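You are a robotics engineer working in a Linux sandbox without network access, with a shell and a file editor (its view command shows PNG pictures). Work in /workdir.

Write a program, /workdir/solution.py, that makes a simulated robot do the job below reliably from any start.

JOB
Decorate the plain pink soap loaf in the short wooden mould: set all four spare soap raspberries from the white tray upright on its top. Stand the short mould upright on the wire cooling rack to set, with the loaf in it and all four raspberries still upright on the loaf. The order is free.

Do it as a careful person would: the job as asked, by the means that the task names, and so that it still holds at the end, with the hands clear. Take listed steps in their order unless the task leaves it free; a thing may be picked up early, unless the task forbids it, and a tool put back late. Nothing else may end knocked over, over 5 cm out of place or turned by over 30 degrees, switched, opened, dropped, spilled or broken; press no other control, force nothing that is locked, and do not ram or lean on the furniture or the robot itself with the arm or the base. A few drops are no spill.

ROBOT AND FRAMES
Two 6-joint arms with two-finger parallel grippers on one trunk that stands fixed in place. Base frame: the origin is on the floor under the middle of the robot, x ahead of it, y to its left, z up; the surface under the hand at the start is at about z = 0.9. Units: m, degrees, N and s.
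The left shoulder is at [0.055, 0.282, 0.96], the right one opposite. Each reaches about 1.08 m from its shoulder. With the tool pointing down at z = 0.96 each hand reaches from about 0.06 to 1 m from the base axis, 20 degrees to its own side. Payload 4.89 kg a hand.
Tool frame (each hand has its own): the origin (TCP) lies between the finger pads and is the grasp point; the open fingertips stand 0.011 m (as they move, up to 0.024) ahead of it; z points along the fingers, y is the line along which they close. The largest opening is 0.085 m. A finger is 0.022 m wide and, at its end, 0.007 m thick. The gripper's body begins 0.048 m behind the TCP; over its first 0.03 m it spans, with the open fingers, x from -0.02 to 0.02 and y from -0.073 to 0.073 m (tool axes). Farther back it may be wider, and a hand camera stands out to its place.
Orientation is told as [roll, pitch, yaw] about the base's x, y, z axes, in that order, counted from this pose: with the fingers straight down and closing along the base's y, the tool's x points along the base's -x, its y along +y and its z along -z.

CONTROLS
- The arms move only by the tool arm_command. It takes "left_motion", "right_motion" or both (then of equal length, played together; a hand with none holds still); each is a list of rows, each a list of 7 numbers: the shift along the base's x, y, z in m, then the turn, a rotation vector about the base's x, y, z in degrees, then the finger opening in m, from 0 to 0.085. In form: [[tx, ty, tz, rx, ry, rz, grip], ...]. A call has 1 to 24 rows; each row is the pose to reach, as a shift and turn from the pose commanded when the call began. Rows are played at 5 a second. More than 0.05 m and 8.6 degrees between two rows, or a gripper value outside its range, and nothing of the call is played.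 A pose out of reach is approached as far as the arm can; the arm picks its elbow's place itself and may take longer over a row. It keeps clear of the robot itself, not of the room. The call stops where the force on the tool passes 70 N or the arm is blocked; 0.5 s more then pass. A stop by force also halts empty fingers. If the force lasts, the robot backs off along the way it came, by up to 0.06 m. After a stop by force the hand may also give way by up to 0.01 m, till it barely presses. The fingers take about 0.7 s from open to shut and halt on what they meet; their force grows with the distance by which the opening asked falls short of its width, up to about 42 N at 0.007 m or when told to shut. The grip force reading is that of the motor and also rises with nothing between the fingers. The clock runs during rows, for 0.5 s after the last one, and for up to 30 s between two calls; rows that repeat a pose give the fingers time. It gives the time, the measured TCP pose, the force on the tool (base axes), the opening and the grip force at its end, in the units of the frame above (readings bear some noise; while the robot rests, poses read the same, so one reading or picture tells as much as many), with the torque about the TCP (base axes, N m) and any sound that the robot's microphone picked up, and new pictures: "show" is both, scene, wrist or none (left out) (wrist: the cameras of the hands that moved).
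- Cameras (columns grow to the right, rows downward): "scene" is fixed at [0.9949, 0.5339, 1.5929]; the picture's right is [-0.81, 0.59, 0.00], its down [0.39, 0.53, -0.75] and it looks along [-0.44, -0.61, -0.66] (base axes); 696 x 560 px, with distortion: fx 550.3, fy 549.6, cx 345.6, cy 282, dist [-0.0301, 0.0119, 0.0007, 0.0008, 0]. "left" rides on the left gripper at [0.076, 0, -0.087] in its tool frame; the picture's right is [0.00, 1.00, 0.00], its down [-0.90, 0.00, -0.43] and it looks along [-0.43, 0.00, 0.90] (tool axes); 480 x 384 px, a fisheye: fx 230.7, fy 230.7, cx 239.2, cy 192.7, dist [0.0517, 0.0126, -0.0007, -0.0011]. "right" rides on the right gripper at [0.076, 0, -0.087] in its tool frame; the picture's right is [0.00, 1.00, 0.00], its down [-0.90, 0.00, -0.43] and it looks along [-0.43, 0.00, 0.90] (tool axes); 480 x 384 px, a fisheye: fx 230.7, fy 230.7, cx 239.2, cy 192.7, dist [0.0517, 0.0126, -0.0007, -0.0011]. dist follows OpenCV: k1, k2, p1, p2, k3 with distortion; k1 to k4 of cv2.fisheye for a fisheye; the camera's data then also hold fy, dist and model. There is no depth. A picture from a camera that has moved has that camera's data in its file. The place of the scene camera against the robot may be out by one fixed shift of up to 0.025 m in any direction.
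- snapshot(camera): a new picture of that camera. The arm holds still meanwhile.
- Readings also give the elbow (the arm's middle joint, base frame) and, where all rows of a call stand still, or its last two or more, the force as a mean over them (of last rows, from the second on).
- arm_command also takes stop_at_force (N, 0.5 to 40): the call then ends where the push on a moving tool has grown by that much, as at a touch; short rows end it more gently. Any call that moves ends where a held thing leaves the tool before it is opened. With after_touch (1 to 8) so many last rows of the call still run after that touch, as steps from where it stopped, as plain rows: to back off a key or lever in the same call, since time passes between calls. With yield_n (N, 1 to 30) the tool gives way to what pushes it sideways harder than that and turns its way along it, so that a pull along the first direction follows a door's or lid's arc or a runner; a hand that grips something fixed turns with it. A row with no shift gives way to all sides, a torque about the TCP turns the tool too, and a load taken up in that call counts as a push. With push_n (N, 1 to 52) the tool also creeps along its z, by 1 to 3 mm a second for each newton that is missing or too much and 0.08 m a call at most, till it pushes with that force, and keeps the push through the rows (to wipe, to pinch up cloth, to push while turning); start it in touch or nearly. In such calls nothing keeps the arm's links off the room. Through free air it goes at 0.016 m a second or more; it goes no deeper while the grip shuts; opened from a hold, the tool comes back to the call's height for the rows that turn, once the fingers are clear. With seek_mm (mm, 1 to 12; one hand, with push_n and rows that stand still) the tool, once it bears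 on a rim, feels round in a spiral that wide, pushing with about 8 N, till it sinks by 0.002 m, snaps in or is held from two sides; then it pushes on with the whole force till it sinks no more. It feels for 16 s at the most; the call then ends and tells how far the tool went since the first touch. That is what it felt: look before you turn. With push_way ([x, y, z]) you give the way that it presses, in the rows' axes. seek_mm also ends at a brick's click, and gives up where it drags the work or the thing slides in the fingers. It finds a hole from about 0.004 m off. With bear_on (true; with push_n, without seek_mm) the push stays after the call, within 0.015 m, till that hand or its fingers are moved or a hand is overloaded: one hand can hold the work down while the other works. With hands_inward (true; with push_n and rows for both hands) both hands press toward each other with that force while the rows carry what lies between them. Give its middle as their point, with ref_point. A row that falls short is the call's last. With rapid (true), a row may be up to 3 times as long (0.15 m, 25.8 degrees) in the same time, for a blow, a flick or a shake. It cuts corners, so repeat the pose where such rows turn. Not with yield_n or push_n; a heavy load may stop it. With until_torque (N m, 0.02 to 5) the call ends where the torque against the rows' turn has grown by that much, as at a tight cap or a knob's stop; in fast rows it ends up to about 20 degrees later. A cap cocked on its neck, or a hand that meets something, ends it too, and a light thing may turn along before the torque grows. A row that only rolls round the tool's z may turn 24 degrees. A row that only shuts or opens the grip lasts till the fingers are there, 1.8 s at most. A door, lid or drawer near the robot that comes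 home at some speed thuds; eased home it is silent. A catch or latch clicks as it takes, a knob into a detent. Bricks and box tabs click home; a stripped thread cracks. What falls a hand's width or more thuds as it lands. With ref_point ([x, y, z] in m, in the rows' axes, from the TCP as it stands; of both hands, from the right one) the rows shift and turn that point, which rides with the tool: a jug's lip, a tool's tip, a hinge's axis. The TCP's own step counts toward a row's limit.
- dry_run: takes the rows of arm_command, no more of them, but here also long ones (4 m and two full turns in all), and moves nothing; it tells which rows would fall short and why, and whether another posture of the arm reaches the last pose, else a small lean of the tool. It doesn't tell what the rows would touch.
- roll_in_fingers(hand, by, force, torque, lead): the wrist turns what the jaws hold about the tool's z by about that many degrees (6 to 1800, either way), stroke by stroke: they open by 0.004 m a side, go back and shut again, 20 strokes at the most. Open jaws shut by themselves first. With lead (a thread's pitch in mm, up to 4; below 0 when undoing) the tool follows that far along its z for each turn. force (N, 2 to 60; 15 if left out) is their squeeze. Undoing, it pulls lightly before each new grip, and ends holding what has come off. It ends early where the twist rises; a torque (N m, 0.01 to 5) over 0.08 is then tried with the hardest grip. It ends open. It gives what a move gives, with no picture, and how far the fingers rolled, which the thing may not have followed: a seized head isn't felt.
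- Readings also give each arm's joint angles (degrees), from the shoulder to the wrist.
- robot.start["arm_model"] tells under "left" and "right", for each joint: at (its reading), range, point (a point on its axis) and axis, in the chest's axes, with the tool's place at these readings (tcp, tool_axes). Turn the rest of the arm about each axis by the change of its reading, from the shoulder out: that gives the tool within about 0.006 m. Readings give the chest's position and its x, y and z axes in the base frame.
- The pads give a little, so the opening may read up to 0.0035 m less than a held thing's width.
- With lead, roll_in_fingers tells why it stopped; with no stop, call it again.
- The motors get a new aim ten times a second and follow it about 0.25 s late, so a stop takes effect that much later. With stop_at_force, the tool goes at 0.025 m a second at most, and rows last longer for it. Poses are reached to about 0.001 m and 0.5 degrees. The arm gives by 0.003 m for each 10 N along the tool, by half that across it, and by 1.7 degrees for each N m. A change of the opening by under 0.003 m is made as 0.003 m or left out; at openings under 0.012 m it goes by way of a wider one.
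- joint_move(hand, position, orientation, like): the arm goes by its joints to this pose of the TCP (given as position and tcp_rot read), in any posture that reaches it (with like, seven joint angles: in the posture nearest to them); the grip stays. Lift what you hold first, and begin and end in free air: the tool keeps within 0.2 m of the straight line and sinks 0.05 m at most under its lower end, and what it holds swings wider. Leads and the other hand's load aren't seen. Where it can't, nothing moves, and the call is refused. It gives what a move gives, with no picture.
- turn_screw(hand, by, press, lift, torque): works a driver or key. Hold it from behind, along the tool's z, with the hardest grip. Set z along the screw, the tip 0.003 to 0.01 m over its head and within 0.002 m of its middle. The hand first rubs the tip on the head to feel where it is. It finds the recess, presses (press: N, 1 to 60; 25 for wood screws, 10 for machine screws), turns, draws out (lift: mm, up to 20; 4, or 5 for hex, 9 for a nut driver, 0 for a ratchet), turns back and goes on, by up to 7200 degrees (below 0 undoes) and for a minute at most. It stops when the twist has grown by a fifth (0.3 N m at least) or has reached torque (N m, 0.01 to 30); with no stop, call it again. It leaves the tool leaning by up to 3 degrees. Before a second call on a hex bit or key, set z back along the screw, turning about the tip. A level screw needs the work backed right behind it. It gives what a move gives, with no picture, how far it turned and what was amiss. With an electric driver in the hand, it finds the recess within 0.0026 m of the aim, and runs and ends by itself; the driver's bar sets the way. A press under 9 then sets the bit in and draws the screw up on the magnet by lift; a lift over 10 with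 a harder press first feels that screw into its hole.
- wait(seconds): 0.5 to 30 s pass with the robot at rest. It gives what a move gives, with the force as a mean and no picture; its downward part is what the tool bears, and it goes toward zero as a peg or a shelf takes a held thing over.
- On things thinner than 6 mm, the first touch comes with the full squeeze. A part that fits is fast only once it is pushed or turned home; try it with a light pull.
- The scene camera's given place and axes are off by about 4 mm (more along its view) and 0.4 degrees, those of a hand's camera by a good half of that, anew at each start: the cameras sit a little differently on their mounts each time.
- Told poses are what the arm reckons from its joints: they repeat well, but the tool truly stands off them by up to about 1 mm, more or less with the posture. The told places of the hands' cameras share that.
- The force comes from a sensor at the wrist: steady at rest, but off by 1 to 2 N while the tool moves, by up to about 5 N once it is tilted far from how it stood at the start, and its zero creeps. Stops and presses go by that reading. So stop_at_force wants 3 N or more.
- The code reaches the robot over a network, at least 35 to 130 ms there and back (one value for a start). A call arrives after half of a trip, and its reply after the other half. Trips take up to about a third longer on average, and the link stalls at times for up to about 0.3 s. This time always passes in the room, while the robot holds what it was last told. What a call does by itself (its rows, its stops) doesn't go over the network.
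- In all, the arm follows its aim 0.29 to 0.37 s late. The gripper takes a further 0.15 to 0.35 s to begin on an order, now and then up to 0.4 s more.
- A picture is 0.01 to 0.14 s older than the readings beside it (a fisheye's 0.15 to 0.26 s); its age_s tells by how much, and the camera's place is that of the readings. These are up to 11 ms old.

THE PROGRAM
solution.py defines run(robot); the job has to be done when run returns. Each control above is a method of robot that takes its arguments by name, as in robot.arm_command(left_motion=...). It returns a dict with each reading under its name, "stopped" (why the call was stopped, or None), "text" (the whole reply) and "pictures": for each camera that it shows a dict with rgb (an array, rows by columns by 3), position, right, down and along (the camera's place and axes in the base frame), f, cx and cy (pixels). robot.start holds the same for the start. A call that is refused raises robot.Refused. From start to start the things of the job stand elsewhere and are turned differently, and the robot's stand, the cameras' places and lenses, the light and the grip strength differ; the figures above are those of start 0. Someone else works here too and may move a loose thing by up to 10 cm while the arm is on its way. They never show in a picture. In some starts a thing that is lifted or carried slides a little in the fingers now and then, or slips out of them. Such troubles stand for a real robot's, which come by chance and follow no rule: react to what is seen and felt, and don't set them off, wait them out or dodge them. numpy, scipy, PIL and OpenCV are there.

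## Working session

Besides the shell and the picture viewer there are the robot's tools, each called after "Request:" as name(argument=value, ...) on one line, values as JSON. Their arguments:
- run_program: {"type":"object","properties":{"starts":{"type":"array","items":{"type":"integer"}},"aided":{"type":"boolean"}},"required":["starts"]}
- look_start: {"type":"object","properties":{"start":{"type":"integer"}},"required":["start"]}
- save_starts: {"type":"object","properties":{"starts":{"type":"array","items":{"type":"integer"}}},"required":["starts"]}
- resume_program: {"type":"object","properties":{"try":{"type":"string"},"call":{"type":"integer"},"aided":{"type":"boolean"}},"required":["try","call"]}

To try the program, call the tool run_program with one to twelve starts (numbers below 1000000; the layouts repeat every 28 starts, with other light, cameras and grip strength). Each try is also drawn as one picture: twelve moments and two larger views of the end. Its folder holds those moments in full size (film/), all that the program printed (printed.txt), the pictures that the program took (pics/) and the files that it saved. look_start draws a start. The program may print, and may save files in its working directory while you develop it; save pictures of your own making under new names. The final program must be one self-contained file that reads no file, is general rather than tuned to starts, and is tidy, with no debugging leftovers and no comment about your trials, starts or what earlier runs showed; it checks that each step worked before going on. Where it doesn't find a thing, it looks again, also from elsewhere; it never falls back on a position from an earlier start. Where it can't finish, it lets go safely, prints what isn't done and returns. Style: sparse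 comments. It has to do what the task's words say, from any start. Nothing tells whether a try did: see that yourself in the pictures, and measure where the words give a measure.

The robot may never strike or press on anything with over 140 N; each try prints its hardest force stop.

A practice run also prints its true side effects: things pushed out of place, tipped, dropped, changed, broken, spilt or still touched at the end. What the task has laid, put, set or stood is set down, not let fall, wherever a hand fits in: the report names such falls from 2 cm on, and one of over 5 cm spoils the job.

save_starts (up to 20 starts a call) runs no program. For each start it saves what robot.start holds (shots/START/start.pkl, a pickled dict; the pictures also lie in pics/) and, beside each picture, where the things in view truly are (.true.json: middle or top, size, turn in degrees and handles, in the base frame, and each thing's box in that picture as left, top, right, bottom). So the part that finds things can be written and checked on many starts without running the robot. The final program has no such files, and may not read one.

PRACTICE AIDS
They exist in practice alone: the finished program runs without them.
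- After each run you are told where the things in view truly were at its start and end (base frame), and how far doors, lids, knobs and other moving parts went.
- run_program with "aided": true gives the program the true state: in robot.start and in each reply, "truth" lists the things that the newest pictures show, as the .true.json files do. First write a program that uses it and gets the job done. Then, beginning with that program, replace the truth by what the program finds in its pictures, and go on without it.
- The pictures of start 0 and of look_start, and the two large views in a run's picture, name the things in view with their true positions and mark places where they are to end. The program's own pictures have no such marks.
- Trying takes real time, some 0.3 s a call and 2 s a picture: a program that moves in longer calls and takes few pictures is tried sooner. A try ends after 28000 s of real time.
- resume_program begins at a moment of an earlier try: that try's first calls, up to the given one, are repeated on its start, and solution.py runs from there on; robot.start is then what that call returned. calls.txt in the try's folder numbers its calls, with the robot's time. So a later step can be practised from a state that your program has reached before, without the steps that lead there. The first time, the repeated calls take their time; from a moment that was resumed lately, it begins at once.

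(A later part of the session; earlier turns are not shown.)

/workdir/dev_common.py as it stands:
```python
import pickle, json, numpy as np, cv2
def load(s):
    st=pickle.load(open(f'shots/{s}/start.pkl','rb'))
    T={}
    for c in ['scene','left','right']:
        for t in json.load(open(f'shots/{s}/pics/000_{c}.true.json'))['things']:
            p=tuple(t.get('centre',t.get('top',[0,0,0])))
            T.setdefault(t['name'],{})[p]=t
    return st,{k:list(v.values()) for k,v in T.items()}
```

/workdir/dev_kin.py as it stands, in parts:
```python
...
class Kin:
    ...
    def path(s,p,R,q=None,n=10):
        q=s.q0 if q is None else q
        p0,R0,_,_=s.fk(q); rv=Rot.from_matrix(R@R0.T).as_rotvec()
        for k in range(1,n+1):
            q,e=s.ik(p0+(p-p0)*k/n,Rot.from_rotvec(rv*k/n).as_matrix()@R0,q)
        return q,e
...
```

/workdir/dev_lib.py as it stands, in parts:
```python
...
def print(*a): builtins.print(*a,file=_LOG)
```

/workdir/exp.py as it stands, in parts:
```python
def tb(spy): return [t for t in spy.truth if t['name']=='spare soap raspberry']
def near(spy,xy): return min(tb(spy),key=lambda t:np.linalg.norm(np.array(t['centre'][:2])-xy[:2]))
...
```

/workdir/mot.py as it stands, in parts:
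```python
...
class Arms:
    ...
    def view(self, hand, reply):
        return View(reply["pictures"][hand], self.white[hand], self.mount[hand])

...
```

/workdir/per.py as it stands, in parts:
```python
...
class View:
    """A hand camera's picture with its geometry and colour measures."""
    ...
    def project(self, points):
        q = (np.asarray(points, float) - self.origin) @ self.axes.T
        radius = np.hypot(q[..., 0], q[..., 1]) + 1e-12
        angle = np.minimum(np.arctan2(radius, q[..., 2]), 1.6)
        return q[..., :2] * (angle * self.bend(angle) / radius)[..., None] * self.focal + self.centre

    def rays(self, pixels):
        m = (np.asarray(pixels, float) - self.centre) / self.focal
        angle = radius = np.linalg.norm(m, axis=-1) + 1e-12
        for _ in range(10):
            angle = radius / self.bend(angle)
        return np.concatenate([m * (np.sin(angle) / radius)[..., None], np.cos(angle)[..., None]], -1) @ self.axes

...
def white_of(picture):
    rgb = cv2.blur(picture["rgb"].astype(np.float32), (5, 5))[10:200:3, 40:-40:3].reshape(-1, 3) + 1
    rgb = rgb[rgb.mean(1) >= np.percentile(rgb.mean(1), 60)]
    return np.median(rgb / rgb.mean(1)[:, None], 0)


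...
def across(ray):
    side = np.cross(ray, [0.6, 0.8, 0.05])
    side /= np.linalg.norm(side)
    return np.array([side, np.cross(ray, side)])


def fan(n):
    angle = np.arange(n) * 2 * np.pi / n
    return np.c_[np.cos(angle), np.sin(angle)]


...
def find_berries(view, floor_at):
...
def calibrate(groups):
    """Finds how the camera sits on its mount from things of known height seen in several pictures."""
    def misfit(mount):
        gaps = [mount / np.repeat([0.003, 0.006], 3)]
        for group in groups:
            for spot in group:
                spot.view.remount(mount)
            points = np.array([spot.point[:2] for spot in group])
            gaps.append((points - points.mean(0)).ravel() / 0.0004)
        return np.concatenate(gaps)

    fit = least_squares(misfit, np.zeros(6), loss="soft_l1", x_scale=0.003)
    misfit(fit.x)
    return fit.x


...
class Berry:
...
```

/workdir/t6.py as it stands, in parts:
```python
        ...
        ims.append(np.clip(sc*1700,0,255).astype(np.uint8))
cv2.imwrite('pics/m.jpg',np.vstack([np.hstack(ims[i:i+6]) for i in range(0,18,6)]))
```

```bash
cd /workdir && tail -12 runs/009_start7/log.txt | cut -c1-420; grep -m1 "stopped in row" runs/009_start7/log.txt | cut -c100-700; cat > t8.py <<'E'
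import sys
from per import *; import glob,pickle,json
from dev_common import load
T=[]
for d in sys.argv[1:]:
    s=int(d.split('start')[1]); w=white_of(load(s)[0]['pictures']['left'])
    for f in sorted(glob.glob(d+'/k*left.pkl'))[1:]:
        v=View(pickle.load(open(f,'rb')),w); tr=json.load(open(f.replace('/k','/truth_').replace('_left.pkl','.json')))
        B=[t for t in tr if t['name']=='spare soap raspberry' and (t['centre'][1]>0.2 or t['centre'][2]>0.92)]
        if not B: continue
        p=np.array(B[0]['centre']); ray=(p-v.origin)/np.linalg.norm(p-v.origin); a=np.cross([0,0,1.],ray) if abs(ray[2])<.95 else np.array([0,1.,0]); a=-a/np.linalg.norm(a); b=np.cross(ray,a)
        g=np.linspace(-.018,.018,200); X,Y=np.meshgrid(g,g)
        uv=v.project(p+X[...,None]*a+Y[...,None]*b).astype(np.float32)
        im=cv2.remap(v.picture['rgb'],uv,None,cv2.INTER_CUBIC)[:,:,::-1].copy(); im=np.clip(im*1.3,0,255).astype(np.uint8)
        cv2.putText(im,'t%d v%.0f'%(B[0]['tilt'],np.degrees(np.arccos(-ray[2]))),(2,12),0,0.45,(0,255,0),1); T.append(im)
while len(T)%9: T.append(T[0]*0)
cv2.imwrite('pics/m.jpg',np.vstack([np.hstack(T[i:i+9]) for i in range(0,len(T),9)]),[1,92])
E
python t8.py runs/009_start7 runs/009_start14
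```

```text
104 snap left look<inspect<_run_code
105 t=242.8 move<inspect<_run_code l [0.4437, -0.0873, 0.9763] [-0.1, 0.1, 0.1] F [0.0, 0.0, -0.1] w 0.0281 
106 snap left look<inspect<_run_code
107 t=245.9 move<inspect<_run_code l [0.4426, -0.3806, 0.975] [-0.1, -0.4, -0.1] F [-0.4, -0.1, -0.1] w 0.0281 
108 snap left look<inspect<_run_code
TRUTH {'name': 'spare soap raspberry', 'centre': [0.369, -0.234, 0.926], 'size': [0.019, 0.019, 0.017], 'yaw': -177.0, 'tilt': 133, 'foot_top_z': [0.911, 0.94]}
FIT1 [ 0.3675 -0.2375  0.9277] 0 -20454.54506270329 [1.73 1.7  2.4 ]
FIT3 [ 0.3677 -0.2375  0.9299] 0 0.0 [4.91 4.83 4.76]
109 t=247.0 move<travel<grasp l [0.4416, -0.378, 0.9833] [-0.2, -0.5, -0.1] F [-0.1, -0.2, -0.7] w 0.0281 
EXC Trouble('the left hand fell short of its goal')
110 dry every row is in reach
dry True
81 ["stopped in row 8 (left hand): the force on the tool changed by as much as was asked; the commanded pose now lies on the row's line, as far along as the tool got"]Traceback (most recent call last):
  File "/workdir/t8.py", line 8, in <module>
    v=View(pickle.load(open(f,'rb')),w); tr=json.load(open(f.replace('/k','/truth_').replace('_left.pkl','.json')))
                                                      ~~~~^^^^^^^^^^^^^^^^^^^^^^^^^^^^^^^^^^^^^^^^^^^^^^^^^^^^^^^^
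FileNotFoundError: [Errno 2] No such file or directory: 'runs/009_start14/truth_085.json'
```

View /workdir/pics/m.jpg

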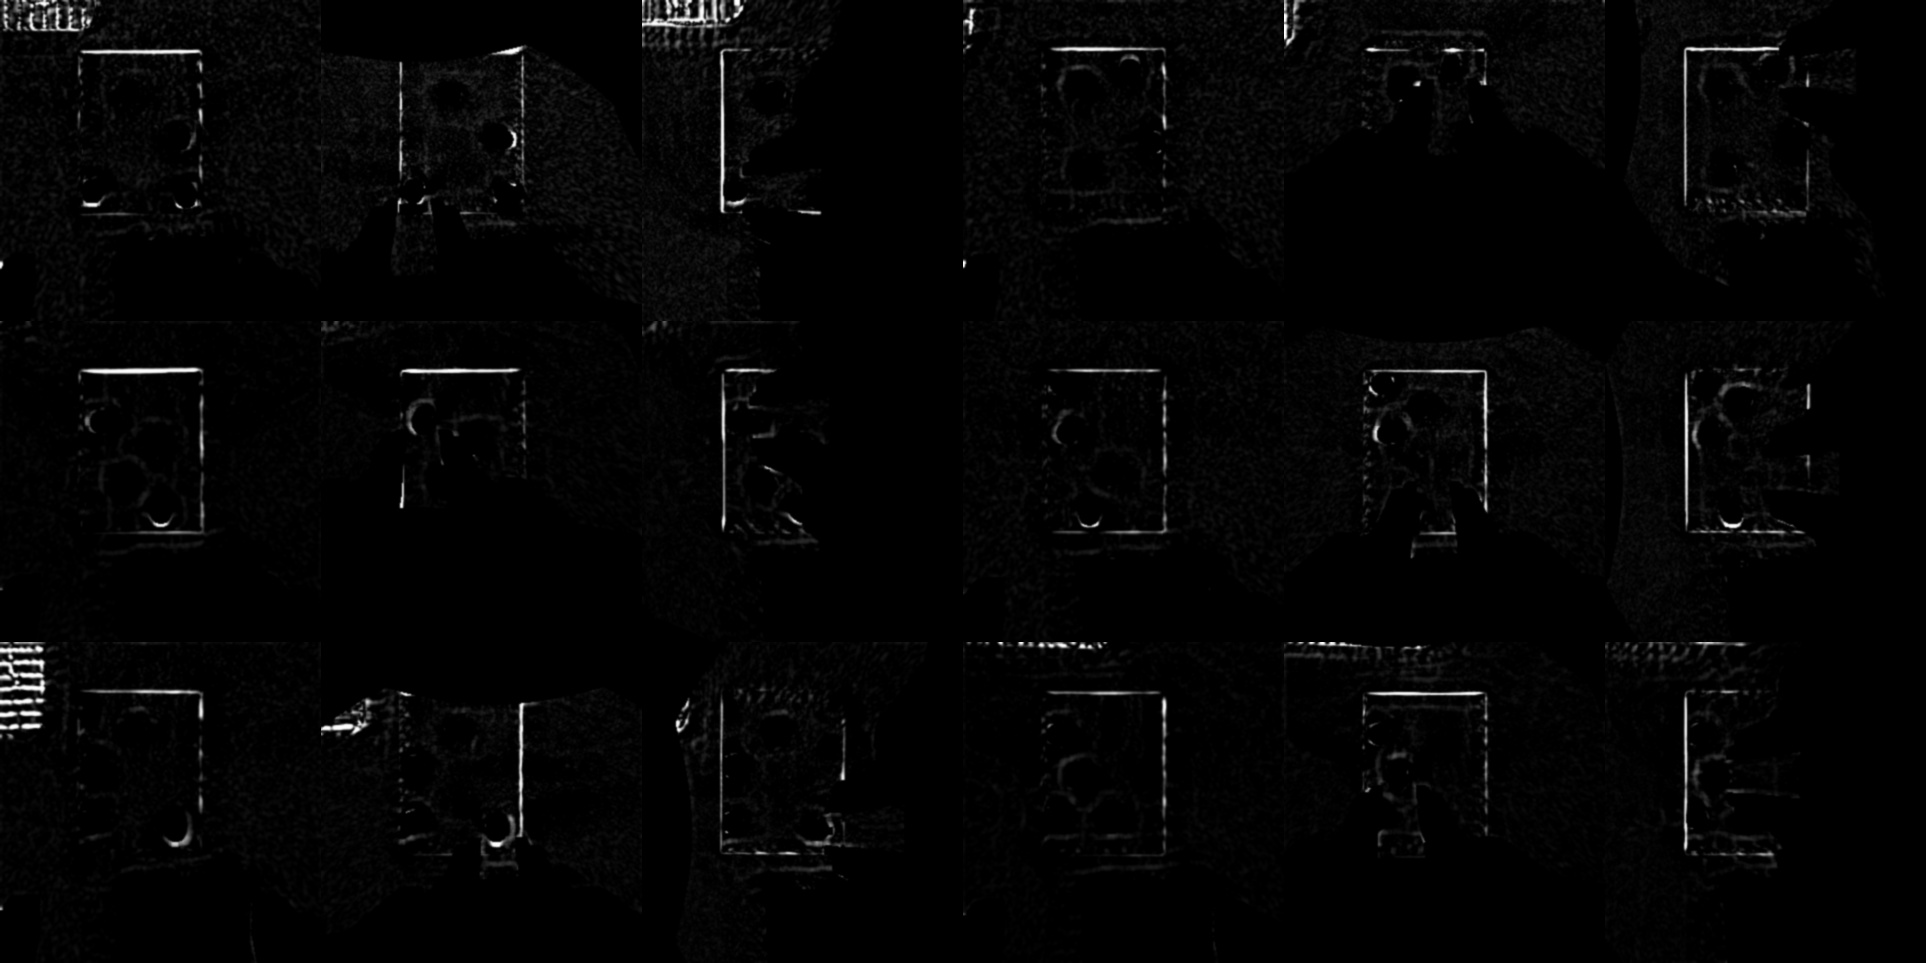

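```bash
cd /workdir && sed -i "s|        v=View(pickle|        import os\n        if not os.path.exists(f.replace('/k','/truth_').replace('_left.pkl','.json')): continue\n        v=View(pickle|" t8.py && python t8.py runs/009_start7 runs/009_start14
```

```text
(no output)
```

View /workdir/pics/m.jpg

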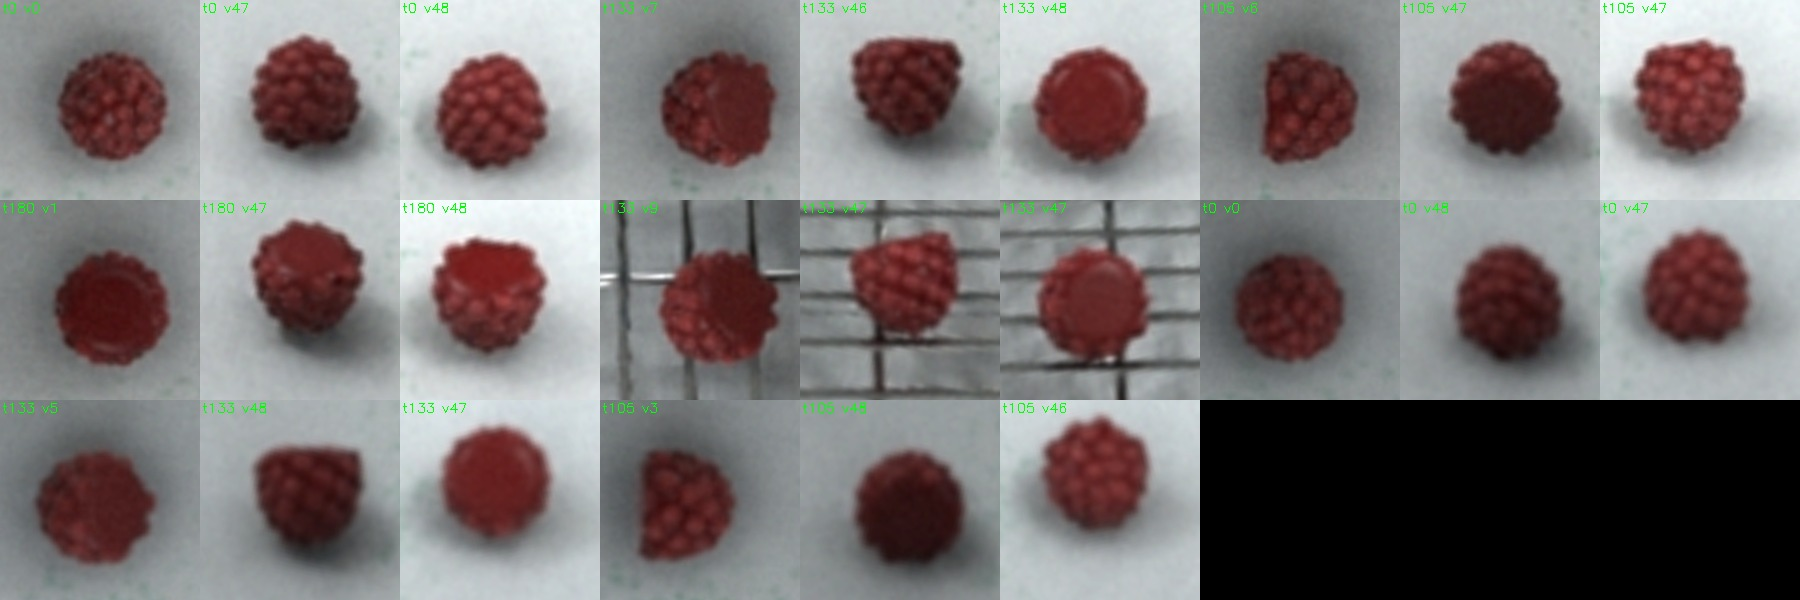

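```bash
cd /workdir && cat > t9.py <<'E'
from per import *; import glob,pickle,json,os
from dev_common import load
S=[]
for d in ('runs/009_start7','runs/009_start14'):
    s=int(d.split('start')[1]); w=white_of(load(s)[0]['pictures']['left'])
    for f in sorted(glob.glob(d+'/k*left.pkl'))[1:]:
        g=f.replace('/k','/truth_').replace('_left.pkl','.json')
        if not os.path.exists(g): continue
        v=View(pickle.load(open(f,'rb')),w); tr=json.load(open(g))
        B=[t for t in tr if t['name']=='spare soap raspberry' and (t['centre'][1]>0.2 or t['centre'][2]>0.92)]
        if not B: continue
        p=np.array(B[0]['centre']); sp=[x for x in find_berries(v,lambda v,r:p[2]-0.008) if np.linalg.norm(x.point-p)<0.015]
        if sp: S.append((sp[0],B[0]['tilt'],p,s)); print(f,B[0]['tilt'],round(sp[0].radius*1000,1),sp[0].whole)
        else: print(f,'missed')
H=np.array([0,2,5,8,11,14,16,17.])/1000
ways=fan(48)
def res(x):
    r=x[:len(H)]; out=[]
    for i,(sp,tilt,p,s) in enumerate(S):
        q=x[len(H)+3*i:][:3]; ray=sp.view.rays(sp.pixel); rays=sp.view.rays(sp.edge); rays=rays/(rays@ray)[:,None]; pl=across(ray)
        c=sp.point+q[:2]@pl; n=ways@pl; ax=Berry(c,0,tilt,{0:0,180:0,133:90,105:270}[tilt]+q[2]*1e4).axis
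        e=sp.view.origin+rays*((c-sp.view.origin)@ray)-c; al=(n@ax)[:,None]
        out.append((e@n.T-(al*(H-0.0085)+np.sqrt(1-al**2)*r).max(1)).max(1)); out.append([q[2]*0.05])
    out.append(np.diff(r,2)*0.05)
    return np.concatenate(out)*1000
x0=np.r_[np.array([9.3,9.5,9.2,8.4,7,5,3,1.5])/1000,np.zeros(3*len(S))]
f=least_squares(res,x0,x_scale=1e-3,max_nfev=40); print(f.x[:len(H)]*1000,np.sqrt(np.mean(f.fun**2)))
E
python t9.py
```

```text
runs/009_start7/k018_left.pkl 0 9.5 1.0
runs/009_start7/k020_left.pkl 0 9.5 1.0
runs/009_start7/k022_left.pkl 0 9.6 1.0
runs/009_start7/k040_left.pkl 133 10.1 1.0
runs/009_start7/k042_left.pkl 133 9.1 1.0
runs/009_start7/k044_left.pkl 133 9.7 1.0
runs/009_start7/k062_left.pkl 105 9.2 1.0
runs/009_start7/k064_left.pkl 105 9.7 1.0
runs/009_start7/k066_left.pkl 105 9.8 1.0
runs/009_start7/k085_left.pkl 180 9.8 1.0
runs/009_start7/k087_left.pkl 180 9.7 1.0
runs/009_start7/k089_left.pkl 180 9.7 1.0
runs/009_start7/k104_left.pkl 133 10.2 1.0
runs/009_start7/k106_left.pkl 133 9.5 1.0
runs/009_start7/k108_left.pkl 133 10.0 1.0
runs/009_start14/k018_left.pkl 0 9.6 1.0
runs/009_start14/k020_left.pkl 0 9.4 1.0
runs/009_start14/k022_left.pkl 0 9.6 1.0
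runs/009_start14/k040_left.pkl 133 10.0 1.0
runs/009_start14/k042_left.pkl 133 9.1 1.0
runs/009_start14/k044_left.pkl 133 9.6 1.0
runs/009_start14/k062_left.pkl 105 9.1 1.0
runs/009_start14/k064_left.pkl 105 9.7 1.0
runs/009_start14/k066_left.pkl 105 9.6 1.0
[ 8.09592587  9.40516549  9.60444079  9.11808876  8.00859329  5.93776012
  2.39415175 -2.12814063] 0.31040023743265277
```

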